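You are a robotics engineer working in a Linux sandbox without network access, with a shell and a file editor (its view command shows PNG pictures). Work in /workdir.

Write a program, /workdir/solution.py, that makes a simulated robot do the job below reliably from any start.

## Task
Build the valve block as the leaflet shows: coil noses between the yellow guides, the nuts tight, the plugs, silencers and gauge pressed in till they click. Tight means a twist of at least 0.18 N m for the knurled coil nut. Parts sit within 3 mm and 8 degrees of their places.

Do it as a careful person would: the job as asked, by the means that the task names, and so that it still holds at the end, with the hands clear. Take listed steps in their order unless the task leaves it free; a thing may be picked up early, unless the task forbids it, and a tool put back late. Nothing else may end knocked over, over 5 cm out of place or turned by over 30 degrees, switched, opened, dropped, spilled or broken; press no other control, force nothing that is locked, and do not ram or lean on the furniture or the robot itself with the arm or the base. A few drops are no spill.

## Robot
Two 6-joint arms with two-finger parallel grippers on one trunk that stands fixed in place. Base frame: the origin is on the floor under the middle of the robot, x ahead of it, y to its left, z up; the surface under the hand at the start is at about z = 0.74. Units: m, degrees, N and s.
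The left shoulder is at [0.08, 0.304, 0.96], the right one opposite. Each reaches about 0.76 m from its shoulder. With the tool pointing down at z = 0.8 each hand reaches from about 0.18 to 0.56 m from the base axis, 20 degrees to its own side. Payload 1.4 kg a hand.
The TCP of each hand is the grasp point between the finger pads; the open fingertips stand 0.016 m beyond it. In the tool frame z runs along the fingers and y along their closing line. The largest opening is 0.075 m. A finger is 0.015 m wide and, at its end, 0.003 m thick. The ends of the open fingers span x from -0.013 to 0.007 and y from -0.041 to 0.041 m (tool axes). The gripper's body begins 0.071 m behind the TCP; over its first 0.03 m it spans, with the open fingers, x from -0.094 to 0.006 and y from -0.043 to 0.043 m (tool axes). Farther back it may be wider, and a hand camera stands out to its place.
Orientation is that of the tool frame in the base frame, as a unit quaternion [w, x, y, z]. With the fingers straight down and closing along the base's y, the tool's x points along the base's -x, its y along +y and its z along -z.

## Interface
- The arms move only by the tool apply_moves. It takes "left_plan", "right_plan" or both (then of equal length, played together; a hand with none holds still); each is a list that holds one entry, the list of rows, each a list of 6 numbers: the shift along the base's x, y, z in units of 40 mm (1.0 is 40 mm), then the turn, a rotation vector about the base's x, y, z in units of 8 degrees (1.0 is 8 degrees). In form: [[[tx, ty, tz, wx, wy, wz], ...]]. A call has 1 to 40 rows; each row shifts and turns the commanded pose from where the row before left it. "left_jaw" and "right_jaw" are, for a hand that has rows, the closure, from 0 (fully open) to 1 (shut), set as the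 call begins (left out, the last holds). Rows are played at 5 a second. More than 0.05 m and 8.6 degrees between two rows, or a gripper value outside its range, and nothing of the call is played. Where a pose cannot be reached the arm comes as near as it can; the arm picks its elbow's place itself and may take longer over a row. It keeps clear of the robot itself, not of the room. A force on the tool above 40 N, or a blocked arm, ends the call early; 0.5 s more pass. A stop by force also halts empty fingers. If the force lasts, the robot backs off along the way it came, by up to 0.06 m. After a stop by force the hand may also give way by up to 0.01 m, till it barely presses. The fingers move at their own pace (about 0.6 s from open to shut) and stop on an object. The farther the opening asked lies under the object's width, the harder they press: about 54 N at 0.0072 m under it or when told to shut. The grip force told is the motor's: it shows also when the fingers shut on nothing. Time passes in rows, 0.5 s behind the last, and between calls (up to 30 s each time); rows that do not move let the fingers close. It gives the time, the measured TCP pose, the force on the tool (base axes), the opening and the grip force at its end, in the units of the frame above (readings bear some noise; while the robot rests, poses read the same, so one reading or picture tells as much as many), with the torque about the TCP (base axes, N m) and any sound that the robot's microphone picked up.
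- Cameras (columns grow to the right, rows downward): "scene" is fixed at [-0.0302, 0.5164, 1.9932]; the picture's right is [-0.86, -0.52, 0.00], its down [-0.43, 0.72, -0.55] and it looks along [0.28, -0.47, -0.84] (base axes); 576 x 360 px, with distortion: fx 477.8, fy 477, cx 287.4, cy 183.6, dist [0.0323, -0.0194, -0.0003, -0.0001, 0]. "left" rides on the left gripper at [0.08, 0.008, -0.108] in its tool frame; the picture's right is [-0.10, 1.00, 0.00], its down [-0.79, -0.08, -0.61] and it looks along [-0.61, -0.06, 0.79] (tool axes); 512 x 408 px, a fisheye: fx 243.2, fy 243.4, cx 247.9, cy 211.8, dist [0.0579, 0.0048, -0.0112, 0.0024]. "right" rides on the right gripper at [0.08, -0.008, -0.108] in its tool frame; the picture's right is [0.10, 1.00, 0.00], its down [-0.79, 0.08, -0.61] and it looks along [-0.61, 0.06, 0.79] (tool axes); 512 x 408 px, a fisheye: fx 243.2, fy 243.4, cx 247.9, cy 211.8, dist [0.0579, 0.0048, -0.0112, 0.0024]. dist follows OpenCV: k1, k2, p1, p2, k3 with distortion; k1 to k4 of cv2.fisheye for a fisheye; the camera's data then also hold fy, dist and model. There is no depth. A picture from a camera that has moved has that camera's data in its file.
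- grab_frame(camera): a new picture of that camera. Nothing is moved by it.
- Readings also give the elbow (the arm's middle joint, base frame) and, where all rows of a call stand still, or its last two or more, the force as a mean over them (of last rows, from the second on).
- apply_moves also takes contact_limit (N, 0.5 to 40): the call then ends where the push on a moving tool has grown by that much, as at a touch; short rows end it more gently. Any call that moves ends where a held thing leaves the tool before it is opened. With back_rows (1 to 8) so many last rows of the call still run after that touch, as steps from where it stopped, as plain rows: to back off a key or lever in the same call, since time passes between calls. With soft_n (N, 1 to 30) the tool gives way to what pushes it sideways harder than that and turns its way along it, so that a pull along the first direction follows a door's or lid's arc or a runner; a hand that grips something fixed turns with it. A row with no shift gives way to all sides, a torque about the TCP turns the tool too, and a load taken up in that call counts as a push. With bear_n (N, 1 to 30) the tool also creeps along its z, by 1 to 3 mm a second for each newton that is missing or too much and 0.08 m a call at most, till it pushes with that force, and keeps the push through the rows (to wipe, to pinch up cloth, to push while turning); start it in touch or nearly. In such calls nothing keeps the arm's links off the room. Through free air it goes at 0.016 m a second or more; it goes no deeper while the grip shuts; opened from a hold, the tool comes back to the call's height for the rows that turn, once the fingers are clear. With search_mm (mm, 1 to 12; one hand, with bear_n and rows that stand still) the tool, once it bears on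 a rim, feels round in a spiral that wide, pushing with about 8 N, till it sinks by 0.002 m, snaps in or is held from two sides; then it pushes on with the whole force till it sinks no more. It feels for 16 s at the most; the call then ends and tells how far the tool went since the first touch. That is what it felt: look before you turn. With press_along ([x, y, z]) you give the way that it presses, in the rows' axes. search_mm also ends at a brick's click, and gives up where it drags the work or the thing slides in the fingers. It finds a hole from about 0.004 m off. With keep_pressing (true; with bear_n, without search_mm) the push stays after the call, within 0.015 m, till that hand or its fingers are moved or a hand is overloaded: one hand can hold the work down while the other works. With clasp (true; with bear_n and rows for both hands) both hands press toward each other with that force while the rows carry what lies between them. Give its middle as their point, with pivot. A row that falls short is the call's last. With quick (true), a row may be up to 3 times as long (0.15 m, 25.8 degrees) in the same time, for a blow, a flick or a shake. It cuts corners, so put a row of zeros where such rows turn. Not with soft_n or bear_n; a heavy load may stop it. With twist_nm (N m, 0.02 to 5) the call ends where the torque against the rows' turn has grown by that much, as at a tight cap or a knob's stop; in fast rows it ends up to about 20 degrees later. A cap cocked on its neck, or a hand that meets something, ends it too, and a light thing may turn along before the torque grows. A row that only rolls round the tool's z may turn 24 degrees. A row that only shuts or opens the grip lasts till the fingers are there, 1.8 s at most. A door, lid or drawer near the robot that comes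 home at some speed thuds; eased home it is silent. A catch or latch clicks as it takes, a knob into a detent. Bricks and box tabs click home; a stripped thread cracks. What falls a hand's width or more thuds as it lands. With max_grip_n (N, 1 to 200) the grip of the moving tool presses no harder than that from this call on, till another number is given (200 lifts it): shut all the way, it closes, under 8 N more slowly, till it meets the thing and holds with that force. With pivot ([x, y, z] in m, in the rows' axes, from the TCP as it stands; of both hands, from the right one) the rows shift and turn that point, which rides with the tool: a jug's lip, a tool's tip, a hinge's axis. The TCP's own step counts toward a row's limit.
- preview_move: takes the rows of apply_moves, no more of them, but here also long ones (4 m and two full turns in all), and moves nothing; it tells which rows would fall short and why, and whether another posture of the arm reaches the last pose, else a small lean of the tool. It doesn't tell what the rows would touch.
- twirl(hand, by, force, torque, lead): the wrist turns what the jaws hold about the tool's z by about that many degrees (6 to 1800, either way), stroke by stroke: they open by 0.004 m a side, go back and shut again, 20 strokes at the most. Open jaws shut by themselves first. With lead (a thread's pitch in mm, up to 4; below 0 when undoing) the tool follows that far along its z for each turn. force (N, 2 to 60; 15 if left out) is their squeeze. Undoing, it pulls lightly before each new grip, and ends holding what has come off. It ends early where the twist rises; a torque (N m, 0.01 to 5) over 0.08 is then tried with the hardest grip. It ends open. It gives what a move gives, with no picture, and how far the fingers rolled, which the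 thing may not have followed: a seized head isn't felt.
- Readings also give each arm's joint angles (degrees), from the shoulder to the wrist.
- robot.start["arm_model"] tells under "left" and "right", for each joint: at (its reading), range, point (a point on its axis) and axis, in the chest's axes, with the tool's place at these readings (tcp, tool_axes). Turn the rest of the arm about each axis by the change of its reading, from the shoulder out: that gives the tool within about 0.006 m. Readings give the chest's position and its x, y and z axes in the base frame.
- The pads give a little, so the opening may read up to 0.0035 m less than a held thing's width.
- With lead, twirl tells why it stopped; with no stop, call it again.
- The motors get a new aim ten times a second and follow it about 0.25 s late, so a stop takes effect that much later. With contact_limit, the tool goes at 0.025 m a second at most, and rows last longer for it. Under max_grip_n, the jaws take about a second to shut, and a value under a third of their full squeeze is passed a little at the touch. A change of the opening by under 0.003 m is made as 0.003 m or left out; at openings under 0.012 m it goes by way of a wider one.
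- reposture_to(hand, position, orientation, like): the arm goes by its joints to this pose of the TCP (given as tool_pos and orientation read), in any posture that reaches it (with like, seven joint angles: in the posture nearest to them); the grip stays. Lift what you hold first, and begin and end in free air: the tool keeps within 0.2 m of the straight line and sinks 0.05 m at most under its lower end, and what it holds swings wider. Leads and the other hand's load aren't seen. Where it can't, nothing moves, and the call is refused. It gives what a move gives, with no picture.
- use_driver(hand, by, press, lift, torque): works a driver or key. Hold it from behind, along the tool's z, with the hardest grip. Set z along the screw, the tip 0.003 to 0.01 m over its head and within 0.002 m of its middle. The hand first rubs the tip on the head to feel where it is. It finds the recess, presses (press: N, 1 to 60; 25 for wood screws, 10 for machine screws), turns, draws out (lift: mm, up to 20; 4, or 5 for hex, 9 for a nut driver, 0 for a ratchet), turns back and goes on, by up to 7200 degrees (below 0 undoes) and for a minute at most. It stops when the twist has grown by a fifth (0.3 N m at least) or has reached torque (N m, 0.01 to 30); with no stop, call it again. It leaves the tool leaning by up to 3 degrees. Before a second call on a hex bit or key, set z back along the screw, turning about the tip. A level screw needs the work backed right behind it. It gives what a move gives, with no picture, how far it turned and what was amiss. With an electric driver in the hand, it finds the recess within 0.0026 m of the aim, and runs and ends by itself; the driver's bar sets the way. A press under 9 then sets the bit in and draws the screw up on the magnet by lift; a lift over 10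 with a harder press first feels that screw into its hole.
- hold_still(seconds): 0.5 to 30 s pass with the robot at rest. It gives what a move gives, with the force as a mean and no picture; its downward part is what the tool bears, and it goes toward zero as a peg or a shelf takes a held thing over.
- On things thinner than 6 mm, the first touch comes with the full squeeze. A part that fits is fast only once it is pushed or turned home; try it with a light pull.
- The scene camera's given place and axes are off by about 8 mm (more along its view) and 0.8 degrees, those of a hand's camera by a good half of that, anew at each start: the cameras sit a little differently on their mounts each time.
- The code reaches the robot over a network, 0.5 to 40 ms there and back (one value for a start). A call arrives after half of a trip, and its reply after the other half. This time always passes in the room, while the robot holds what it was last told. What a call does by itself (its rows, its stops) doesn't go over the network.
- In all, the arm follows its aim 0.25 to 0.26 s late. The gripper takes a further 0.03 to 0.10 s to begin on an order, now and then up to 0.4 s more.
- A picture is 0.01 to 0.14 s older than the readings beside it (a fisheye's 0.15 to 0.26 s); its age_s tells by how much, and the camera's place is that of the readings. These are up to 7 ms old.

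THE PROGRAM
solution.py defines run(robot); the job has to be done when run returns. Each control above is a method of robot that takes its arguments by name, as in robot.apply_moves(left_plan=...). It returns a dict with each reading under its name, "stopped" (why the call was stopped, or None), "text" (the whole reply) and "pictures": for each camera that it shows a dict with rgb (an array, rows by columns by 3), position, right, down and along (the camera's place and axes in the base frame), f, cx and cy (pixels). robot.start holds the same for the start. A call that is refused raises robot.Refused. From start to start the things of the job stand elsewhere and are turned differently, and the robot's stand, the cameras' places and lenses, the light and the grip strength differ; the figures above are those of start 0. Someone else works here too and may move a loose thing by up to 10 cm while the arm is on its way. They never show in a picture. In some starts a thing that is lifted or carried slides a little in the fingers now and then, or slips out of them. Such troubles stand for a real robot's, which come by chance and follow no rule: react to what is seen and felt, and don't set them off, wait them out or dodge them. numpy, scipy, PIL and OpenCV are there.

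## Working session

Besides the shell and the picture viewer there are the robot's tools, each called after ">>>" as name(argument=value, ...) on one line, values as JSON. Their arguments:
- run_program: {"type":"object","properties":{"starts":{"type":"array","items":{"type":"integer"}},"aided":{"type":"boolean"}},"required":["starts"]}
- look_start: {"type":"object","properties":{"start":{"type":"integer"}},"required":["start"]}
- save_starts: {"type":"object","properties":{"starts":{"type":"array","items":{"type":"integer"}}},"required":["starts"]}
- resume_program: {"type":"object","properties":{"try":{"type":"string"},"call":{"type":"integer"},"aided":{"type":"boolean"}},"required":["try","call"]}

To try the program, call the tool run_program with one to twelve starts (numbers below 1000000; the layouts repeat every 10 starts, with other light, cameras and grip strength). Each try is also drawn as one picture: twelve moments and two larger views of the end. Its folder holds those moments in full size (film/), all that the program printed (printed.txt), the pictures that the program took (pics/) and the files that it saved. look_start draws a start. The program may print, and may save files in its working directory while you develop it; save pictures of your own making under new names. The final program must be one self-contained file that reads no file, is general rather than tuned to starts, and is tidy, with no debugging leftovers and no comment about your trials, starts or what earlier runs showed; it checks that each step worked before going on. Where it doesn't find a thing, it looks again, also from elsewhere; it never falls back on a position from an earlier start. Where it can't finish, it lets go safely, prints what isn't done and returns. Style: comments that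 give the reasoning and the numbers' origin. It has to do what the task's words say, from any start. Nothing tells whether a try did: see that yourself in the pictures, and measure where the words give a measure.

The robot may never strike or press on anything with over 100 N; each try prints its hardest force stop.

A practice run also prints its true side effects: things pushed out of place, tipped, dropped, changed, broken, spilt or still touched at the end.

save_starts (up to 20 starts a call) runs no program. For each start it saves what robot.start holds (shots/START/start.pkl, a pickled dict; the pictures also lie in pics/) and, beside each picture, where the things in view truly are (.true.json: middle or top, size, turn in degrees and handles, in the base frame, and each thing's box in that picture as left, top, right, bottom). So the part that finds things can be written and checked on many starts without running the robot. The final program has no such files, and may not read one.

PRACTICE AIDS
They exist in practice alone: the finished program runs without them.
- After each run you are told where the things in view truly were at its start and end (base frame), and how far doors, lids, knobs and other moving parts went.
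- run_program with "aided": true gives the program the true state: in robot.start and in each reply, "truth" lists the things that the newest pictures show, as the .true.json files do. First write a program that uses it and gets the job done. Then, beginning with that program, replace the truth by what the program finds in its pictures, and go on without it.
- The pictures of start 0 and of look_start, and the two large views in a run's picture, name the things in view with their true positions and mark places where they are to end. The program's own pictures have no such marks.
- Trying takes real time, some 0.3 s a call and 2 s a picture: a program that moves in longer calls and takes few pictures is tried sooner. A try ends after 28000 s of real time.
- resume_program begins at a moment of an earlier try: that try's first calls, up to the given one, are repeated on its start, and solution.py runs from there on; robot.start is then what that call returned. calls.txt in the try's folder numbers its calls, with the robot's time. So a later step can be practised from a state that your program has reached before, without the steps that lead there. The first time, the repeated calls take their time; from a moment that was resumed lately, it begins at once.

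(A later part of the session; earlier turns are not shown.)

```bash
cd /workdir; ls; wc -l src/*.py; cat dev/build.py
```

```text
dev
log.txt
pics
runs
shots
solution.py
src
start0
   100 src/10_geom.py
   371 src/20_vision.py
    95 src/25_search.py
    81 src/30_things.py
   133 src/40_kinematics.py
    75 src/45_hand.py
   184 src/50_arm.py
   428 src/60_world.py
   267 src/70_plan.py
   457 src/80_job.py
  2191 total
import sys,glob
src=''.join(open(f).read().rstrip()+'\n\n\n' for f in sorted(glob.glob('/workdir/src/*.py')))
extra=''.join(open('/workdir/dev/'+f).read()+'\n' for f in sys.argv[1:])
open('/workdir/solution.py','w').write((src+extra).rstrip()+'\n'); compile(src+extra,'s','exec'); print(len((src+extra).split('\n')),'lines')
```

```bash
cd /workdir; python3 dev/build.py log.py x8.py; cat src/10_geom.py src/20_vision.py
```

```text
2293 lines
import contextlib
import functools
import itertools

import cv2
import numpy as np
from scipy.linalg import block_diag
from scipy.spatial.transform import Rotation

# ---------------------------------------------------------------------------
# Geometry.  Lengths are in mm and poses are 4x4 matrices; metres appear only
# where the robot is spoken to.
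# ---------------------------------------------------------------------------

ORIGIN, UP = np.zeros(3), np.array([0.0, 0.0, 1.0])
DEG = np.pi / 180


def rotation(vector):
    return cv2.Rodrigues(np.asarray(vector, float))[0]


def rotation_vector(matrix):
    return Rotation.from_matrix(matrix).as_rotvec()


def pose(position=(0, 0, 0), matrix=None):
    out = np.eye(4)
    out[:3, 3] = position
    if matrix is not None:
        out[:3, :3] = matrix
    return out


def upright(x, y, z, yaw=0.0):
    return pose((x, y, z), rotation(UP * yaw))


def inverse(p):
    return np.linalg.inv(p)


def carry(p, points):
    return np.asarray(points, float) @ p[:3, :3].T + p[:3, 3]


def nudge(six):
    """The pose of a shift (first three) and a rotation vector (last three)."""
    return pose(six[:3], rotation(six[3:6]))


def as_six(p):
    return np.r_[p[:3, 3], rotation_vector(p[:3, :3])]


def shifted(p, shift):
    return pose(shift) @ p


def turned(p, vector, about):
    """The pose p, turned by a rotation vector about a point (outer frame)."""
    r = rotation(vector)
    return pose(about - r @ about, r) @ p


def moved(p, six):
    """The pose p, shifted and turned about its own origin along the outer axes."""
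    return pose(p[:3, 3] + six[:3], rotation(six[3:6]) @ p[:3, :3])


def difference(p, q):
    """The six numbers that move q to p."""
    return np.r_[p[:3, 3] - q[:3, 3], rotation_vector(p[:3, :3] @ q[:3, :3].T)]


def blend(p, q, share):
    """The pose this share of the straight way from p to q."""
    return moved(p, share * difference(q, p))


def yaw_of(p):
    return np.arctan2(p[1, 0] - p[0, 1], p[0, 0] + p[1, 1])


def lean_of(p):
    return np.arccos(np.clip(p[2, 2], -1, 1))


def wrap(angle, period=2 * np.pi):
    return (angle + period / 2) % period - period / 2


def norm(v):
    return np.linalg.norm(v, axis=-1)


def unit(v):
    return v / np.maximum(norm(v), 1e-9)[..., None]


# ---------------------------------------------------------------------------
# Pictures, and things modelled as boxes and upright cylinders.
# ---------------------------------------------------------------------------

# Measured in pictures balanced on the bench top: each material's colour (RGB) from above
# and as a wall, and the spread of its tones (see `tones`).
COLOURS = {
    "bench": ((108, 145, 176), (108, 145, 176), (0.22, 0.04, 0.02)),
    "alu": ((140, 145, 149), (71, 79, 83), (0.25, 0.04, 0.02)),
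    "steel": ((102, 112, 116), (65, 72, 75), (0.3, 0.06, 0.02)),
    "plate": ((65, 70, 74), (37, 50, 62), (0.22, 0.04, 0.02)),
    "grey": ((110, 117, 125), (55, 64, 70), (0.22, 0.04, 0.02)),
    "black": ((48, 51, 54), (18, 21, 23), (0.22, 0.05, 0.02)),
    "hole": ((8, 8, 7), (8, 8, 7), (0.3, 0.35, 0.1)),
    "yellow": ((165, 141, 70), (76, 69, 32), (0.28, 0.2, 0.07)),
    "brass": ((120, 105, 55), (59, 53, 29), (0.28, 0.25, 0.08)),
    "blue": ((54, 84, 156), (16, 31, 62), (0.28, 0.2, 0.03)),
    "orange": ((192, 106, 51), (105, 58, 29), (0.22, 0.22, 0.06)),
    "white": ((198, 204, 206), (122, 132, 133), (0.22, 0.04, 0.02)),
    "label": ((130, 135, 138), (71, 77, 80), (0.3, 0.04, 0.02)),
    "lamp": ((185, 173, 127), (185, 173, 127), (0.25, 0.2, 0.05)),
}
MATERIALS = list(COLOURS)
PALETTE, WALL_PALETTE, TONE_SPREAD = (np.array(column, float) for column in zip(*COLOURS.values()))
# Brightness and two colour differences; colour edges are the most telling ones.
OPPONENT = np.array([[0.33, 0.34, 0.33], [0.8, 0.0, -0.8], [-0.5, 1.0, -0.5]])
QUARTER_TURN = np.array([[0.0, 1.0], [-1.0, 0.0]])


class View:
    """One picture with its lens; `pose` is the camera's place in the world."""

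    def __init__(self, picture, gain=None):
        self.focal = np.array([picture["f"], picture["fy"]])
        self.centre = np.array([picture["cx"], picture["cy"]])
        self.dist = np.array(picture["dist"], float)
        self.pose = pose(1000 * np.array(picture["position"]), Rotation.from_matrix(
            np.c_[picture["right"], picture["down"], picture["along"]]).as_matrix())
        rgb = picture["rgb"].astype(np.float32)
        rows, columns = np.indices(rgb.shape[:2])
        # The fisheye's corners are black beyond this radius.
        self.free = np.hypot(columns - self.centre[0], rows - self.centre[1]) < 276
        self.gain = self._balance(rgb) if gain is None else gain
        self.rgb = cv2.GaussianBlur(rgb, (0, 0), 0.6) * self.gain
        self.image = self.rgb @ OPPONENT.T.astype(np.float32)

    def _balance(self, rgb):
        """Gains that give the bench, the largest bluish area, its standard colour."""
        pixels = cv2.blur(rgb, (5, 5))[::4, ::4][self.free[::4, ::4]] + 1
        blueness = np.log(pixels[:, 2] / pixels[:, 0])
        light = pixels[:, 2] > 0.5 * np.percentile(pixels[:, 2], 80)
        bench = pixels[light & (np.abs(blueness - np.percentile(blueness[light], 85)) < 0.12)]
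        return (PALETTE[0] / np.median(bench[bench[:, 2] >= np.median(bench[:, 2])], axis=0)).astype(np.float32)

    def _bent(self, angle):
        k, square = self.dist, angle * angle
        return angle * (1 + square * (k[0] + square * (k[1] + square * (k[2] + square * k[3]))))

    def project_local(self, points):
        radius = np.maximum(np.hypot(points[..., 0], points[..., 1]), 1e-9)
        angle = np.minimum(np.arctan2(radius, points[..., 2]), 1.4)
        return points[..., :2] * (self._bent(angle) / radius)[..., None] * self.focal + self.centre

    def project(self, points):
        return self.project_local(carry(inverse(self.pose), points))

    def rays(self, pixels):
        """World directions of these pixels."""
        flat = (np.asarray(pixels, float) - self.centre) / self.focal
        radius = np.maximum(norm(flat), 1e-9)
        angles = np.linspace(0, 1.4, 400)
        angle = np.interp(radius, self._bent(angles), angles)
        local = np.concatenate([flat * (np.sin(angle) / radius)[..., None], np.cos(angle)[..., None]], -1)
        return local @ self.pose[:3, :3].T

    def on_level(self, pixels, height):
        rays = self.rays(pixels)
        eye = self.pose[:3, 3]
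        return eye + rays * ((height - eye[2]) / np.minimum(rays[..., 2], -0.02))[..., None]

    def sees(self, pixels):
        """Whether these pixels lie in the picture and are not hidden by the hand."""
        u, v = np.rint(pixels[..., 0]).astype(int), np.rint(pixels[..., 1]).astype(int)
        rows, columns = self.free.shape
        inside = (u >= 2) & (u < columns - 2) & (v >= 2) & (v < rows - 2)
        return inside & self.free[np.clip(v, 0, rows - 1), np.clip(u, 0, columns - 1)]

    def sample(self, pixels, image=None):
        image = self.image if image is None else image
        flat = pixels.reshape(-1, 2).astype(np.float32)
        # cv2.remap wants a map with short sides.
        grid = np.resize(flat, (len(flat) // 1024 + 1, 1024, 2))
        values = cv2.remap(image, grid, None, cv2.INTER_LINEAR, borderMode=cv2.BORDER_REPLICATE)
        return values.reshape(-1, *image.shape[2:])[:len(flat)].reshape(*pixels.shape[:-1], *image.shape[2:])


def box(x, y, z, material):
    return (False, (x[0], y[0], z[0]), (x[1], y[1], z[1]), material)


def slab(x, y, half_x, half_y, z, material):
    return box((x - half_x, x + half_x), (y - half_y, y + half_y), z, material)


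def rod(x, y, radius, z, material):
    return (True, (x - radius, y - radius, z[0]), (x + radius, y + radius, z[1]), material)


def mark(height):
    """The z range of a flat marking, such as the mouth of a bore."""
    return (height - 0.05, height + 0.05)


class Shape:
    """A union of boxes and upright cylinders."""

    def __init__(self, solids):
        self.round = np.array([s[0] for s in solids])
        self.low = np.array([s[1] for s in solids], float)
        self.high = np.array([s[2] for s in solids], float)
        self.material = np.array([MATERIALS.index(s[3]) for s in solids])
        self.middle, self.half = (self.low + self.high) / 2, (self.high - self.low) / 2
        self.height = self.high[:, 2].max()
        self.radius = np.where(self.round, norm(self.middle[:, :2]) + self.half[:, 0],
                               norm(np.abs(self.middle[:, :2]) + self.half[:, :2])).max()
        self.bound = np.hypot(self.radius, self.height / 2)
        self.corners = np.array(list(itertools.product(*zip(self.low.min(0), self.high.max(0)))))
        self._lay_edges()

    def _lay_edges(self):
        """Points along all edges, as (solid, place in its unit box, direction)."""
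        rows = []
        for i, half in enumerate(self.half):
            thin = half < 0.2
            if self.round[i]:
                count = int(np.clip(half[0] * 3, 12, 40))
                for a in np.arange(count) * 2 * np.pi / count:
                    rows += [(i, np.cos(a), np.sin(a), z, -np.sin(a), np.cos(a), 0) for z in (1, -1)[:2 - thin[2]]]
                continue
            for axis in np.flatnonzero(~thin):
                b, c = (axis + 1) % 3, (axis + 2) % 3
                count = int(np.clip(half[axis] * 0.7, 2, 10) + half[axis] / 8)
                for sb in (1, -1)[:2 - thin[b]]:
                    for sc in (1, -1)[:2 - thin[c]]:
                        for along in (np.arange(count) + 1) * 2 / (count + 1) - 1:
                            place = np.zeros(3)
                            place[[axis, b, c]] = along, sb, sc
                            rows.append((i, *place, *np.eye(3)[axis]))
        self._edges = np.array(rows, float)

    def edges(self, eye):
        """Edge points with their directions, the cylinders' outlines from `eye` included."""
        rows = [self._edges]
        for i in np.flatnonzero(self.round & (self.half[:, 2] > 1)):
            to_eye = eye[:2] - self.middle[i, :2]
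            spread = np.arccos(min(self.half[i, 0] / max(norm(to_eye), 1e-6), 1))
            count = int(np.clip(self.half[i, 2] * 0.8, 1, 10))
            for a in np.arctan2(to_eye[1], to_eye[0]) + np.array([-spread, spread]):
                rows.append([(i, np.cos(a), np.sin(a), z, 0, 0, 1)
                             for z in (np.arange(count) + 1) * 2 / (count + 1) - 1])
        rows = np.vstack(rows)
        solid = rows[:, 0].astype(int)
        return self.middle[solid] + rows[:, 1:4] * self.half[solid], rows[:, 4:], solid

    def cast(self, eye, rays):
        """Distance, material and surface normal where the rays first meet the shape."""
        rays = np.where(np.abs(rays) < 1e-9, 1e-9, rays)
        a, b = (self.low - eye)[None] / rays[:, None], (self.high - eye)[None] / rays[:, None]
        enter, leave = np.minimum(a, b), np.maximum(a, b)
        if self.round.any():
            offset = eye[:2] - self.middle[self.round, :2]
            flat = (rays[:, :2] ** 2).sum(1)[:, None]
            mid = -(rays[:, :2] @ offset.T) / flat
            square = mid ** 2 - ((offset ** 2).sum(1) - self.half[self.round, 0] ** 2) / flat
            chord = np.where(square > 0, np.sqrt(np.abs(square)), -1e6)
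            enter[:, self.round, :2] = (mid - chord)[..., None]
            leave[:, self.round, :2] = (mid + chord)[..., None]
        near = np.maximum(np.maximum(enter[..., 0], enter[..., 1]), enter[..., 2])
        far = np.minimum(np.minimum(leave[..., 0], leave[..., 1]), leave[..., 2])
        near[(near > far) | (near < 0)] = np.inf
        solid, each = near.argmin(1), np.arange(len(rays))
        distance = near[each, solid]
        axis = enter[each, solid].argmax(1)
        normal = -np.eye(3)[axis] * np.sign(rays)
        wall = self.round[solid] & (axis < 2) & np.isfinite(distance)
        normal[wall] = unit((eye + rays[wall] * distance[wall, None] - self.middle[solid[wall]]) * (1, 1, 0))
        return distance, self.material[solid], normal

    def depth(self, up):
        """How far the shape reaches below its origin when this direction of its own points up."""
        level = np.where(self.round, self.half[:, 0] * norm(up[:2]), self.half[:, :2] @ np.abs(up[:2]))
        return max(0, *(level + self.half[:, 2] * abs(up[2]) - self.middle @ up))

    def clearance(self, points):
        """Distance from each point to the shape; below zero inside it."""
        if len(points) > 4000:
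            return np.concatenate([self.clearance(half) for half in np.array_split(points, 2)])
        offset = np.abs(points[:, None] - self.middle)
        gap = offset - self.half
        gap[:, self.round, 0] = norm(offset[:, self.round, :2]) - self.half[self.round, 0]
        gap[:, self.round, 1] = -1e3
        return (norm(np.maximum(gap, 0)) + np.minimum(gap.max(2), 0)).min(1)


class Body:
    """A shape at a place in the world."""

    def __init__(self, name, shape, place, state="loose"):
        self.name, self.shape, self.pose, self.state = name, shape, place, state

    @property
    def position(self):
        return self.pose[:3, 3]

    @property
    def middle(self):
        return carry(self.pose, UP * self.shape.height / 2)


def cast(view, bodies, rays):
    """Distance, material, normal and body number that these rays from the camera meet."""
    eye = view.pose[:3, 3]
    distance = np.full(len(rays), np.inf)
    material, owner = np.zeros(len(rays), int), np.full(len(rays), -1)
    normal = np.tile(UP, (len(rays), 1))
    for number, body in enumerate(bodies):
        near = np.flatnonzero(norm(np.cross(rays, body.middle - eye)) < body.shape.bound)
        if not len(near):
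            continue
        turn = body.pose[:3, :3]
        d, m, n = body.shape.cast((eye - body.position) @ turn, rays[near] @ turn)
        first = d < distance[near]
        hit = near[first]
        distance[hit], material[hit], normal[hit], owner[hit] = d[first], m[first], n[first] @ turn.T, number
    return distance, material, normal, owner


def shaded(material, normal):
    """Expected colour: the light comes from above, so walls are darker than tops."""
    up = np.clip(normal[:, 2:], 0, 1)
    return PALETTE[material] * up + WALL_PALETTE[material] * (1 - up)


def visible_edges(view, body, scene):
    """The body's edge points that the camera sees, each with the colour step expected across it."""
    eye = view.pose[:3, 3]
    local, along, solid = body.shape.edges(carry(inverse(body.pose), eye))
    points = carry(body.pose, local)
    pixels = view.project(points)
    keep = np.flatnonzero(view.sees(pixels))
    keep = keep[cast(view, scene, unit(points[keep] - eye))[0] > norm(points[keep] - eye) - 0.4]
    local, along, solid, points, pixels = local[keep], along[keep], solid[keep], points[keep], pixels[keep]
    tangent = view.project(points + 0.5 * along @ body.pose[:3, :3].T) - pixels
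    across = unit(tangent) @ QUARTER_TURN
    (d0, m0, n0, _), (d1, m1, n1, _) = (cast(view, scene, view.rays(pixels + s * across)) for s in (-1.3, 1.3))
    step = (shaded(m1, n1) - shaded(m0, n0)) @ OPPONENT.T
    # Where two flush faces of one material meet there is nothing to see.
    flush = (m0 == m1) & ((n0 * n1).sum(1) > 0.9) & (np.abs(np.minimum(d0, 1e4) - np.minimum(d1, 1e4)) < 8)
    keep = ~flush & (norm(tangent) > 0.12)
    # The sign of a step between like greys depends on the lamps, so it is left open.
    step[(m0 == m1) | (norm(step) < 35)] = 0
    return local[keep], along[keep], step[keep], solid[keep]


def seek_edges(view, pixels, across, step, reach):
    """How far each expected edge lies from its pixel, along `across`, and how clear it is (0 to 1)."""
    offsets = np.arange(-np.ceil(reach) - 1.5, np.ceil(reach) + 1.6, 0.5)
    line = pixels[:, None] + offsets[:, None] * across[:, None]
    beside = across[:, None, ::-1] * (1, -1)
    profile = sum(view.sample(line + s * beside) for s in (-1, 0, 1)) / 3
    slope = profile[:, 4:] - profile[:, :-4]
    size = norm(slope)
    agree = (slope * unit(step)[:, None]).sum(2)
    score = np.where(norm(step)[:, None] > 0, np.maximum(agree, 0) ** 2 / (size + 1e-6), 0.6 * size)
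    level = (profile[:, 4:, 0] + profile[:, :-4, 0]) / 2 + 40
    left, mid, right = score[:, :-2], score[:, 1:-1], score[:, 2:]
    clear = (mid / level[:, 1:-1]) * ((mid >= left) & (mid > right) & view.sees(line[:, 3:-3]))
    best = (np.sqrt(clear) * np.exp(-0.5 * (offsets[3:-3] / (0.8 * reach)) ** 2)).argmax(1)
    at = np.arange(len(best)), best
    fine = 0.25 * (left[at] - right[at]) / np.minimum(left[at] - 2 * mid[at] + right[at], -1e-6)
    return offsets[3:-3][best] + np.clip(fine, -0.3, 0.3), np.clip((clear[at] - 0.03) / 0.15, 0, 1)


def edge_terms(view, points, along, step, reach):
    """Pixel misses of world edge points, their clearness, and pixels per mm of motion."""
    pixels = view.project(points)
    across = unit(view.project(points + 0.5 * along) - pixels) @ QUARTER_TURN
    miss, clear = seek_edges(view, pixels, across, step, reach)
    gain = np.stack([((view.project(points + 0.1 * e) - pixels) * across).sum(1) * 10 for e in np.eye(3)], 1)
    return miss, clear, gain


def best_shift(view, scene, bodies, reach, rise=0):
    """The shift of these bodies, within `reach` and `rise`, at which their edges agree best with the picture."""
    edges = [visible_edges(view, body, scene) for body in bodies]
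    points = np.vstack([carry(body.pose, edge[0]) for body, edge in zip(bodies, edges)])
    along = np.vstack([edge[1] @ body.pose[:3, :3].T for body, edge in zip(bodies, edges)])
    step = np.vstack([edge[2] for edge in edges])
    keep = np.flatnonzero(norm(step) > 0)
    keep = keep[::len(keep) // 400 + 1]
    points, along, step = points[keep], along[keep], unit(step[keep])
    across = 2.5 * unit(view.project(points + 0.5 * along) - view.project(points)) @ QUARTER_TURN
    grid = np.arange(-reach, reach + 1, 2.0)
    shifts = np.stack(np.meshgrid(grid, grid, np.arange(-rise, rise + 1, 2.0)), -1).reshape(-1, 3)
    pixels = view.project(points + shifts[:, None])
    a, b = view.sample(pixels - across), view.sample(pixels + across)
    agree = ((b - a) * step).sum(2) / ((a[..., 0] + b[..., 0]) / 2 + 40)
    score = (np.clip(agree, -0.1, 0.25) * view.sees(pixels)).sum(1)
    # Along a lone straight edge all shifts are equally good; the least is taken.
    return shifts[((score + 1) * (1 - 0.15 * norm(shifts) / reach)).argmax()]


def robust_step(rows, miss, clear, reach, prior, offset):
    """Least squares for the edge misses, with outliers weighted down and a Gaussian prior."""
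    change = np.zeros(rows.shape[1])
    for width in np.geomspace(reach, max(0.3 * reach, 0.6), 5):
        # Neighbouring points share their errors, so each counts as one of 1 px.
        weight = clear / (1 + ((miss - rows @ change) / width) ** 2) ** 2
        information = rows.T @ (rows * weight[:, None])
        change = np.linalg.solve(information + prior, rows.T @ (weight * miss) - prior @ offset)
    return change, information


def spread(shift=(0, 0, 0), degrees=(0, 0, 0), axes=np.eye(3)):
    """The covariance of a pose with these deviations along and about the given axes."""
    both = block_diag(axes, axes)
    return both @ np.diag(np.r_[np.maximum(shift, 1e-3), np.maximum(degrees, 1e-3) * DEG] ** 2) @ both.T


FIXED = spread()


def fit(view, scene, free, camera_covariance=FIXED, reaches=(6, 4, 2.5, 1.5, 1.5), earlier=()):
    """Move bodies, and the camera if it is given a covariance, till their edges match the picture.

    `free` maps each body to be matched to the covariance of its place, in its own axes.
    With `earlier` views of the same scene, the covariance is that of all cameras together.
    Gives each body's share of edge points that were found, the number that were looked
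    for, and what the picture tells about the camera's place (an information matrix).
    """
    views, bodies = [view, *earlier], list(free)
    prior = block_diag(*(np.linalg.inv(covariance) for covariance in (camera_covariance, *free.values())))
    offset = np.zeros(len(prior))
    slot = {thing: slice(6 * k, 6 * k + 6) for k, thing in enumerate(views + bodies)}
    pairs = list(itertools.product(views, bodies))
    for stage, reach in enumerate(reaches):
        if stage % 2 == 0:
            edges = [visible_edges(seer, body, scene) for seer, body in pairs]
        rows, misses, clears, weights = [], [], [], []
        for (seer, body), (local, along, step, _) in zip(pairs, edges):
            points, turn = carry(body.pose, local), body.pose[:3, :3]
            miss, clear, gain = edge_terms(seer, points, along @ turn.T, step, reach)
            row = np.zeros((len(miss), len(prior)))
            row[:, slot[seer]] = -np.c_[gain, np.cross(points - seer.pose[:3, 3], gain)]
            row[:, slot[body]] = np.c_[gain @ turn, np.cross(local, gain @ turn)]
            # The points of one body share the errors of its model, and far points those of the lens.
            weight = np.minimum(1, 220 / norm(points - seer.pose[:3, 3])) ** 3 * min(1, 150 / max(len(miss), 1))
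            rows.append(row), misses.append(miss), clears.append(clear), weights.append(weight * clear)
        change, information = robust_step(np.vstack(rows), np.concatenate(misses), np.concatenate(weights),
                                          reach, prior, offset)
        offset += change
        for seer in views:
            seer.pose = moved(seer.pose, change[slot[seer]])
        for body in bodies:
            body.pose = body.pose @ nudge(change[slot[body]])
    count = {body: len(miss) for body, miss in zip(bodies, misses)}
    share = {body: ((np.abs(miss - row @ change) < 0.9) & (clear > 0.15)).sum() / max(len(miss), 1)
             for body, row, miss, clear in zip(bodies, rows, misses, clears)}
    total = information + prior
    posterior = total[:6, :6] - total[:6, 6:] @ np.linalg.solve(total[6:, 6:], total[6:, :6])
    return share, count, posterior - np.linalg.inv(camera_covariance[:6, :6])
```

```bash
cd /workdir; cat src/25_search.py src/30_things.py src/40_kinematics.py src/45_hand.py
```

```text
# ---------------------------------------------------------------------------
# Finding things by their colours.  Edges give a place to a fraction of a
# millimetre, but only from nearby; colours find it from anywhere.
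# ---------------------------------------------------------------------------

def tones(rgb):
    """Brightness and two colour ratios as logarithms, so that shade changes only the first."""
    log = np.log(rgb + 15)
    return np.stack([log.mean(-1), log[..., 0] - log[..., 2], log[..., 1] - (log[..., 0] + log[..., 2]) / 2], -1)


# A surface is a material seen either as a wall (even number) or from above (odd).
# The hand's shadow takes up to 0.3 off the brightness, and walls take on some of the bench's blue.
SURFACE_TONES = tones(np.stack([WALL_PALETTE, PALETTE], 1).reshape(-1, 3)) - (0.15, 0, 0)
SURFACE_SPREAD = np.stack([np.maximum(TONE_SPREAD, (0.3, 0.08, 0.025)), np.maximum(TONE_SPREAD, (0.3, 0, 0))], 1).reshape(-1, 3)


def surface_of(material, normal):
    return 2 * material + (normal[..., 2] > 0.5)


def likeness(tone, surface):
    """The density of these tones on that surface; long tails allow for glints and shadows."""
    spread = SURFACE_SPREAD[surface]
    return (1 + (((tone - SURFACE_TONES[surface]) / spread) ** 2).sum(-1) / 8) ** -5.5 / spread.prod(-1)


def commonness(tone):
    """The density of these tones on any surface at all."""
    return np.mean([likeness(tone, s) for s in range(len(SURFACE_TONES))], axis=0) + 2


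def search(view, scene, shape, places, reach, cell, count=4):
    """The best matches, as (score, pose), of the shape shifted level from each of these poses in turn.

    The picture is flattened onto the level of the shape's middle, where a shift of the
    thing is a shift of its image.  `scene` is what else is known to be there.  The score
    is the mean gain in log likelihood over the thing's pixels, times their area in mm^2.
    """
    eye = view.pose[:3, 3]
    middle = np.mean([carry(p, UP * shape.height / 2) for p in places], axis=0)
    corners = np.vstack([carry(p, shape.corners) for p in places])
    if eye[2] < corners[:, 2].max() + 15:
        return []
    cover = eye + (corners - eye) * ((middle[2] - eye[2]) / (corners[:, 2:] - eye[2])) - middle
    half, slide = np.ceil(np.abs(cover[:, :2]).max(0) / cell).astype(int) + 3, int(np.ceil(reach / cell))
    # From too low a camera the thing's image is stretched beyond use.
    if half.max() > 150:
        return []
    x, y = (np.arange(-n - slide, n + slide + 1) * cell for n in half)
    ground = middle + np.stack([*np.meshgrid(x, y, indexing="ij"), np.zeros((len(x), len(y)))], -1)
    pixels, rays = view.project(ground), unit(ground - eye)
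    tone, seen = tones(view.sample(pixels, view.rgb)), view.sees(pixels)
    depth, material, normal, _ = cast(view, scene, rays.reshape(-1, 3))
    background = surface_of(material, normal).reshape(seen.shape)
    seen &= depth.reshape(seen.shape) > norm(ground - eye) - 1.5 * shape.bound
    if not seen.any():
        return []
    if shape.bound < 50:
        # A small thing may lie wholly in the hand's shadow, which darkens its surroundings as much.
        tone[..., 0] -= np.clip(np.median((tone - SURFACE_TONES[background])[seen, 0]) + 0.1, -0.6, 0)
    known, common = likeness(tone, background), commonness(tone)

    @functools.lru_cache(None)
    def evidence(surface):
        """Without the thing, a pixel shows the known scene or something unknown, at even odds."""
        like = known if surface is None else likeness(tone, surface)
        return (np.log((0.9 * like + 0.1 * common) / (0.5 * known + 0.5 * common)) * seen).astype(np.float32)

    window = rays[slide:len(x) - slide, slide:len(y) - slide]
    matches = []
    for place in places:
        turn = place[:3, :3]
        distance, material, normal = shape.cast((eye - place[:3, 3]) @ turn, window.reshape(-1, 3) @ turn)
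        inside = np.isfinite(distance).reshape(window.shape[:2]).astype(np.uint8)
        surfaces = surface_of(material, normal @ turn.T).reshape(inside.shape)
        masks = {s: inside * (surfaces == s) for s in np.unique(surfaces[inside > 0])}
        masks[None] = cv2.dilate(inside, np.ones((7, 7))) - cv2.dilate(inside, np.ones((3, 3)))
        score = sum(cv2.matchTemplate(evidence(s), mask.astype(np.float32), cv2.TM_CCORR) for s, mask in masks.items())
        peaks = np.argwhere(score == cv2.dilate(score, np.ones((7, 7))))
        for i, j in peaks[np.argsort(-score[tuple(peaks.T)])[:count]]:
            matches.append((score[i, j] * cell ** 2, shifted(place, ((i - slide) * cell, (j - slide) * cell, 0))))
    return matches


def distinct(matches, distance, angle, count):
    """The best matches that differ from each other in place or in turn."""
    kept = []
    for score, place in sorted(matches, key=lambda match: -match[0]):
        gaps = [difference(place, other) for _, other in kept]
        if all(norm(gap[:3]) > distance or norm(gap[3:]) > angle for gap in gaps):
            kept.append((score, place))
            if len(kept) == count:
                break
    return kept
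# ---------------------------------------------------------------------------
# The things of the job, measured from close-up pictures.  Each has its origin
# in the middle of its foot; a coil has it on the axis of its bore.  The feet
# are chamfered, so that their edges show a little above the origin.
# ---------------------------------------------------------------------------

VALVES = (-58.0, 0.0, 58.0)      # x of the three valves along the manifold
STEM_Y, SOCKET_Y = 26.2, -38.0
EXHAUSTS = ((118.3, 3.1), (118.3, 43.1))
GAUGE_PORT = (-118.1, 22.1)
NESTS = (-60.0, 0.0, 60.0)       # x of the places along a holder
HOLDER_PLATE = slab(0, 0, 88, 64, (1.5, 10), "grey")
LEAFLET_ON_STAND = pose((0, 0, 6), rotation((0, 30 * DEG, 0)))
BENCH_TOP = 740.0


def well(x, y, outer, inner, z, material):
    """The four walls of a rectangular socket."""
    mid, half = np.add(outer, inner) / 2, np.subtract(outer, inner) / 2
    return ([slab(x + s * mid[0], y, half[0], outer[1], z, material) for s in (-1, 1)]
            + [slab(x, y + s * mid[1], outer[0], half[1], z, material) for s in (-1, 1)])


def manifold_solids():
    solids = [slab(0, 0, 150, 66, (0, 10), "plate"),
              box((-86.9, 86.9), (-57.1, -10.6), (10, 41), "grey"),
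              box((-94.4, 94.4), (-10.6, 56.5), (10, 40.7), "alu"),
              box((-137.5, 137.5), (-10.6, 56.5), (10, 32.5), "alu"),
              rod(*GAUGE_PORT, 9.5, (32.5, 44.3), "brass"), rod(*GAUGE_PORT, 9.5, (44.3, 47), "black"),
              rod(*GAUGE_PORT, 6, mark(47), "hole")]
    solids += [rod(x, -43.1, 4, mark(13.1), "alu") for x in (-125.1, 125.1)]
    for port in EXHAUSTS:
        solids += [rod(*port, 8.5, (32.5, 45.7), "brass"), rod(*port, 8.6, (45.7, 46.2), "blue"),
                   rod(*port, 3.85, mark(46.2), "hole")]
    for x in VALVES:
        solids += [box((x - 15.7, x + 15.7), (-8.3, 53.5), (40.7, 62.7), "alu"),
                   rod(x, STEM_Y, 4.7, (62.7, 87.4), "steel"), rod(x, STEM_Y, 4.2, (87.4, 101.4), "steel")]
        solids += [slab(x + s * 10.2, 4.6, 2.25, 4.8, (62.7, 71.3), "yellow") for s in (-1, 1)]
        solids += [rod(x + s * 10, 49, 1.3, mark(63), "hole") for s in (-1, 1)]
        solids += well(x, SOCKET_Y, (10.3, 7.3), (7.3, 4.3), (41, 49.3), "black")
    return solids


def fittings_holder_solids():
    solids = [HOLDER_PLATE]
    for x in NESTS:
        solids += well(x, -35.8, (11, 8), (8.2, 5.1), (10, 17.8), "grey")
        solids.append(rod(x, 30.5, 9.2 if x > 0 else 8.3, (10, 24.5), "grey"))
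    return solids


SHAPES = {
    "manifold": Shape(manifold_solids()),
    "fittings holder": Shape(fittings_holder_solids()),
    "solenoid holder": Shape([HOLDER_PLATE] + [rod(x, y, 3.6, (10, 18), "grey") for x in NESTS for y in (-35.5, 36)]),
    "holder": Shape([HOLDER_PLATE]),
    "leaflet": Shape([slab(1, 0, 1, 211, (0, 302), "white")]),
    "coil": Shape([box((-11.8, 11.8), (-14.9, 14.8), (0.7, 30), "black"), box((-7, 7), (-26.8, -14.9), (0.5, 21.8), "grey"),
                   rod(0, 0, 5.4, mark(30), "hole"), rod(0, 0, 5.4, mark(0.7), "hole")]
                  + [box(mark(s * 11.8), (-10.1, 10.1), (7.9, 24.3), "label") for s in (-1, 1)]),
    "nut": Shape([rod(0, 0, 12.2, (4.3, 16), "yellow"), rod(0, 0, 8.5, (0, 4.3), "yellow"),
                  rod(0, 0, 4.3, mark(16), "hole"), rod(0, 0, 4.3, mark(0), "hole")]),
    "plug": Shape([slab(0, 0, 10.3, 7.5, (8.8, 27.9), "orange"), slab(0, 0, 7, 3.8, (0.9, 8.8), "black"),
                   rod(0, 0, 3, mark(29.3), "lamp")]),
    "silencer": Shape([rod(0, 0, 7.7, (19.2, 44.9), "white"), rod(0, 0, 7.8, (14.2, 19.2), "blue"),
                       rod(0, 0, 3.8, (0.6, 14.2), "blue")]),
    "gauge": Shape([rod(0, 0, 18.6, (22.7, 42.5), "black"), rod(0, 0, 18.5, mark(42.5), "white"),
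                    rod(0, 0, 4.8, (0.9, 22.7), "brass")]),
}

# The leaflet's steps in their order: each part's pose when it is home, in the manifold's frame.
SEATS = {
    "coil": [upright(x, STEM_Y, 62.6) for x in VALVES],
    "nut": [upright(x, STEM_Y, 92.5) for x in VALVES],
    "plug": [upright(x, SOCKET_Y, 41) for x in VALVES],
    "silencer": [upright(*port, 33.4) for port in EXHAUSTS],
    "gauge": [upright(*GAUGE_PORT, 33.4)],
}
# For each kind: its height over its seat when it stands on the rim, the height under which
# it has surely entered, and the push that makes it enter.
ENTRY = {"coil": (39.5, 33, 4), "nut": (9.8, 8.3, 4), "plug": (8.3, 4.5, 20), "silencer": (13, 8, 6), "gauge": (14, 9, 6)}
# ---------------------------------------------------------------------------
# The arm's geometry.  Joint angles (rad) are: azimuth, three pitches, the
# wrist's lean out of the arm's plane, and the roll.  Everything takes stacks.
# ---------------------------------------------------------------------------

# From robot.start["arm_model"]: link lengths, the forearm's kink, and the TCP
# as seen from the point where the last two axes cross.
SHOULDER_OUT, UPPER_ARM, FOREARM, WRIST_DROP, KINK = 20.0, 264.0, 252.2, 74.0, 13.76 * DEG
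TCP_FROM_WRIST = np.array([44.0, 0.0, 166.0])
JOINT_LOW = np.array([-140, -88, 24, -88, -88, -118]) * DEG     # the elbow is kept 10 degrees short of straight
JOINT_HIGH = np.array([140, 118, 175, 88, 88, 118]) * DEG


def _plane(azimuth):
    c, s = np.cos(azimuth), np.sin(azimuth)
    return np.stack([c, s, 0 * c], -1), np.stack([-s, c, 0 * c], -1)


def _pitched(out, pitch):
    return out * np.sin(pitch)[..., None] + UP * np.cos(pitch)[..., None]


def forward(shoulder, q):
    """The tool's pose, and a point on each joint's axis with its direction."""
    q = np.moveaxis(np.asarray(q, float), -1, 0)
    out, side = _plane(q[0])
    pitch = q[1] + q[2] + q[3]
    root = shoulder + SHOULDER_OUT * out
    elbow = root + UPPER_ARM * _pitched(out, q[1])
    knuckle = elbow + FOREARM * _pitched(out, q[1] + q[2] - KINK)
    ahead, back = _pitched(out, pitch), _pitched(out, pitch + np.pi / 2)
    wrist = knuckle + WRIST_DROP * ahead
    z = ahead * np.cos(q[4])[..., None] + side * np.sin(q[4])[..., None]
    x = back * np.cos(q[5])[..., None] + np.cross(z, back) * np.sin(q[5])[..., None]
    tool = np.zeros(q.shape[1:] + (4, 4))
    tool[..., :3, :] = np.stack([x, np.cross(z, x), z, wrist + TCP_FROM_WRIST[0] * x + TCP_FROM_WRIST[2] * z], -1)
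    tool[..., 3, 3] = 1
    points = np.stack([shoulder + 0 * out, root, elbow, knuckle, wrist, wrist], -2)
    return tool, points, np.stack([UP + 0 * out, side, side, side, -back, z], -2)


def joints_for(shoulder, tool):
    """Elbow-up joint angles for tool poses; out of reach, the elbow's is beyond its range."""
    x, z = tool[..., :3, 0], tool[..., :3, 2]
    wrist = tool[..., :3, 3] - tool[..., :3, :3] @ TCP_FROM_WRIST - shoulder
    azimuth = np.arctan2(wrist[..., 1], wrist[..., 0])
    out, side = _plane(azimuth)
    lean = np.arcsin(np.clip((z * side).sum(-1), -1, 1))
    pitch = np.arctan2((z * out).sum(-1), z[..., 2]) % (2 * np.pi)
    back = _pitched(out, pitch + np.pi / 2)
    roll = np.arctan2((x * np.cross(z, back)).sum(-1), (x * back).sum(-1))
    span = wrist - SHOULDER_OUT * out - WRIST_DROP * _pitched(out, pitch)
    cosine = ((span ** 2).sum(-1) - UPPER_ARM ** 2 - FOREARM ** 2) / (2 * UPPER_ARM * FOREARM)
    bend = np.arccos(np.clip(cosine, -1, 1)) - np.maximum(cosine - 1, 0)
    upper = (np.arctan2((span * out).sum(-1), span[..., 2])
             - np.arctan2(FOREARM * np.sin(bend), UPPER_ARM + FOREARM * np.cos(bend)))
    return np.stack([azimuth, upper, bend + KINK, pitch - upper - bend - KINK, lean, roll], -1)


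def within_limits(q):
    """The nearest allowed angles; an elbow that is bent more keeps the wrist's direction and the hand's pitch."""
    short = np.maximum(JOINT_LOW[2] - q[..., 2:3], 0)
    return np.clip(q + short * (0, -0.49, 1, -0.51, 0, 0), JOINT_LOW, JOINT_HIGH)


def jacobian(points, axes, at):
    """Shift of the point `at` (first three rows) and turn (last three) per radian of each joint."""
    return np.swapaxes(np.concatenate([np.cross(axes, at[..., None, :] - points), axes], -1), -1, -2)


class Calibration:
    """Where the tool truly is for given joint readings, learnt from what the camera sees.

    The readings' error is nearly all a constant offset of each joint, together with a shift
    and lean of the whole arm.  About 0.7 mm and 0.15 degrees remain, which `local` takes
    up around the place of the last picture.
    """

    PRIOR = np.r_[np.array([8, 2, 2, 3, 3, 3]) * DEG, 40, 40, 8, 0.7 * DEG, 0.7 * DEG]
    REMAINDER = np.diag(np.r_[[0.8] * 3, [0.17 * DEG] * 3] ** 2)

    def __init__(self, shoulder, mount):
        self.shoulder, self.mount = shoulder, mount
        self.error, self.covariance = np.zeros(11), np.diag(self.PRIOR ** 2)
        self.base, self.local = np.eye(4), np.eye(4)
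        self.sightings = []

    def tool(self, q):
        return self.local @ self.base @ forward(self.shoulder, q + self.error[:6])[0]

    def joints(self, tool):
        return joints_for(self.shoulder, inverse(self.local @ self.base) @ tool) - self.error[:6]

    def _camera(self, q):
        """The camera's pose without `local`, and how it moves with each error."""
        tool, points, axes = forward(self.shoulder, q + self.error[:6])
        camera = tool @ self.mount
        lean = jacobian(np.tile(self.shoulder, (2, 1)), np.eye(3)[:2], camera[:3, 3])
        return self.base @ camera, np.c_[jacobian(points, axes, camera[:3, 3]), np.eye(6)[:, :3], lean]

    def camera(self, q):
        """The camera's likeliest pose and its covariance."""
        camera, rows = self._camera(q)
        return self.local @ camera, rows @ self.covariance @ rows.T + self.REMAINDER

    def cameras(self, postures):
        """The camera's poses in nearby postures, and their joint covariance.

        They share nearly all of their error; each has little of its own but the first joint's backlash.
        """
        poses, rows = zip(*map(self._camera, postures))
        pivot = np.tile(poses[0][:3, 3], (3, 1))
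        shared = np.vstack([np.c_[np.eye(6)[:, :3], jacobian(pivot, np.eye(3), place[:3, 3])] for place in poses])
        own = [spread([0.15] * 3, [0.04] * 3) + np.outer(row[:, 0], row[:, 0]) * (0.1 * DEG) ** 2 for row in rows]
        return [self.local @ place for place in poses], shared @ spread([3] * 3, [0.3] * 3) @ shared.T + block_diag(*own)

    def learn(self, q, camera, information):
        """Take in a camera pose that a picture gave, and fit the errors to all such sightings."""
        weight = information @ np.linalg.inv(np.eye(6) + self.REMAINDER @ information)
        # Near repeats tell nothing new; the newest stands for them.
        self.sightings = [s for s in self.sightings if np.abs(s[0] - q).max() > 4 * DEG] + [(q, camera, weight)]
        for _ in range(3):
            normal = np.diag(self.PRIOR ** -2)
            gradient = -normal @ self.error
            for joints, seen, weight in self.sightings:
                expected, rows = self._camera(joints)
                miss = difference(seen, expected)
                trust = weight / (1 + miss @ weight @ miss / 200) if len(self.sightings) > 4 else weight
                normal, gradient = normal + rows.T @ trust @ rows, gradient + rows.T @ trust @ miss
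            self.covariance = np.linalg.inv(normal)
            self.error = self.error + self.covariance @ gradient
            self.base = shifted(turned(np.eye(4), np.r_[self.error[9:], 0], self.shoulder), self.error[6:9])
        self.local = camera @ inverse(self._camera(q)[0])
# ---------------------------------------------------------------------------
# The hand as its own camera sees it.  Figures are the right hand's, in the tool
# frame, measured from pictures at several openings; the left is its mirror image.
# ---------------------------------------------------------------------------

FULL_OPENING = 75.0
# Corners of a finger, with y counted outward from its pad.
TIP, KNEE = np.array([7.38, 2.73, 15.5]), np.array([7.4, 7.51, -11.66])
HIP, ROOT = np.array([7.87, 24.48, -53.9]), np.array([9.97, 22.57, -62.22])
BACK_TIP, BACK_ROOT = np.array([-4.98, -0.46, 13.19]), np.array([-52.25, 2.36, -38.28])
# Edges of the open gripper's rack and housing that show between the fingers.
HOUSING_EDGES = np.array([[[9.38, -6.39, -64.82], [9.21, -24.59, -64.69]],
                          [[7.45, -2.67, -73.77], [5.51, -2.5, -70.16]],
                          [[1.01, 9.33, -70.64], [1.96, -1.84, -71.12]]])


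def on_finger(points, opening, finger):
    return (np.asarray(points, float) + (0, opening / 2, 0)) * (1, finger, 1)


def between(a, b, count):
    return a + np.linspace(0, 1, count)[:, None] * (np.asarray(b) - a)


def hand_outline(mirror):
    """Points on the open hand's outline, with directions such that the dark side is the same."""
    lines = [(*edge, count, 1) for edge, count in zip(HOUSING_EDGES, (8, 4, 6))]
    for finger in (1, -1):
        tip, knee, hip, root, back, heel = on_finger([TIP, KNEE, HIP, ROOT, BACK_TIP, BACK_ROOT], FULL_OPENING, finger)
        lines += [(tip, knee, 8, -finger), (knee, hip, 10, -finger), (hip, root, 3, -finger),
                  (0.85 * heel + 0.15 * back, back, 12, -finger)]
    flip = np.array([1, mirror, 1])
    return (np.vstack([between(a, b, count + 2)[1:-1] for a, b, count, _ in lines]) * flip,
            np.vstack([np.tile(unit(b - a) * sense * mirror, (count, 1)) for a, b, count, sense in lines]) * flip)


def find_mount(pictures, nominal, mirror):
    """The camera's true pose in the tool frame, from where the open fingers show in its pictures."""
    views = [View(picture) for picture in pictures]
    points, along = hand_outline(mirror)
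    steps = np.arange(-12, 12.1, 1.5)
    shifts = np.stack(np.meshgrid(steps, steps, steps), -1).reshape(-1, 3)
    contrast = 0
    for view in views:
        view.pose = nominal
        across = unit(view.project(points + 0.5 * along) - view.project(points)) @ QUARTER_TURN
        pixels, light = view.project(points - shifts[:, None]), np.log(view.image[..., 0] + 10)
        contrast += np.clip(view.sample(pixels + 2.5 * across, light) - view.sample(pixels - 2.5 * across, light),
                            -0.2, 0.5).mean(1)
    offset = np.r_[shifts[contrast.argmax()], 0, 0, 0]
    # The mounts scatter by about 4 mm and half a degree.
    prior = np.diag(1 / np.array([4, 4, 4, 0.008, 0.008, 0.008]) ** 2)
    for reach in (5, 3, 2, 1.5, 1.5):
        terms = []
        for view in views:
            view.pose = moved(nominal, offset)
            terms.append(edge_terms(view, points, along, np.tile([80.0, 0, 0], (len(points), 1)), reach))
        miss, clear, gain = (np.concatenate(term) for term in zip(*terms))
        rows = -np.c_[gain, np.cross(np.tile(points, (len(views), 1)) - views[0].pose[:3, 3], gain)]
        offset = offset + robust_step(rows, miss, 4 * clear / len(views), reach, prior, offset)[0]
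    return moved(nominal, offset)


def hide_hand(view, mount, opening):
    """Take the hand's own pixels, and a rim of 2 px, out of what the view may use."""
    waist = np.array([-28, 1, KNEE[2]])
    pieces = [[(10, y, z) for y in (-62, 62) for z in (-62, -140)] + [(-94, y, -62) for y in (-62, 62)]]
    for finger in (1, -1):
        pieces += [on_finger([TIP, KNEE, TIP * (1, 0, 1), KNEE * (1, 0, 1), BACK_TIP + (0, 0, 2.5), waist], opening, finger),
                   on_finger([KNEE, HIP, ROOT, KNEE * (1, 0, 1), ROOT * (1, 0, 1), waist, (-74, 3, ROOT[2])], opening, finger)]
    hand = np.zeros(view.free.shape, np.uint8)
    for corners in map(np.array, pieces):
        points = np.vstack([between(a, b, 5) for a in corners for b in corners])
        cv2.fillConvexPoly(hand, cv2.convexHull(np.rint(view.project_local(carry(inverse(mount), points))).astype(np.int32)), 1)
    view.free &= cv2.dilate(hand, cv2.getStructuringElement(cv2.MORPH_ELLIPSE, (5, 5))) == 0
```

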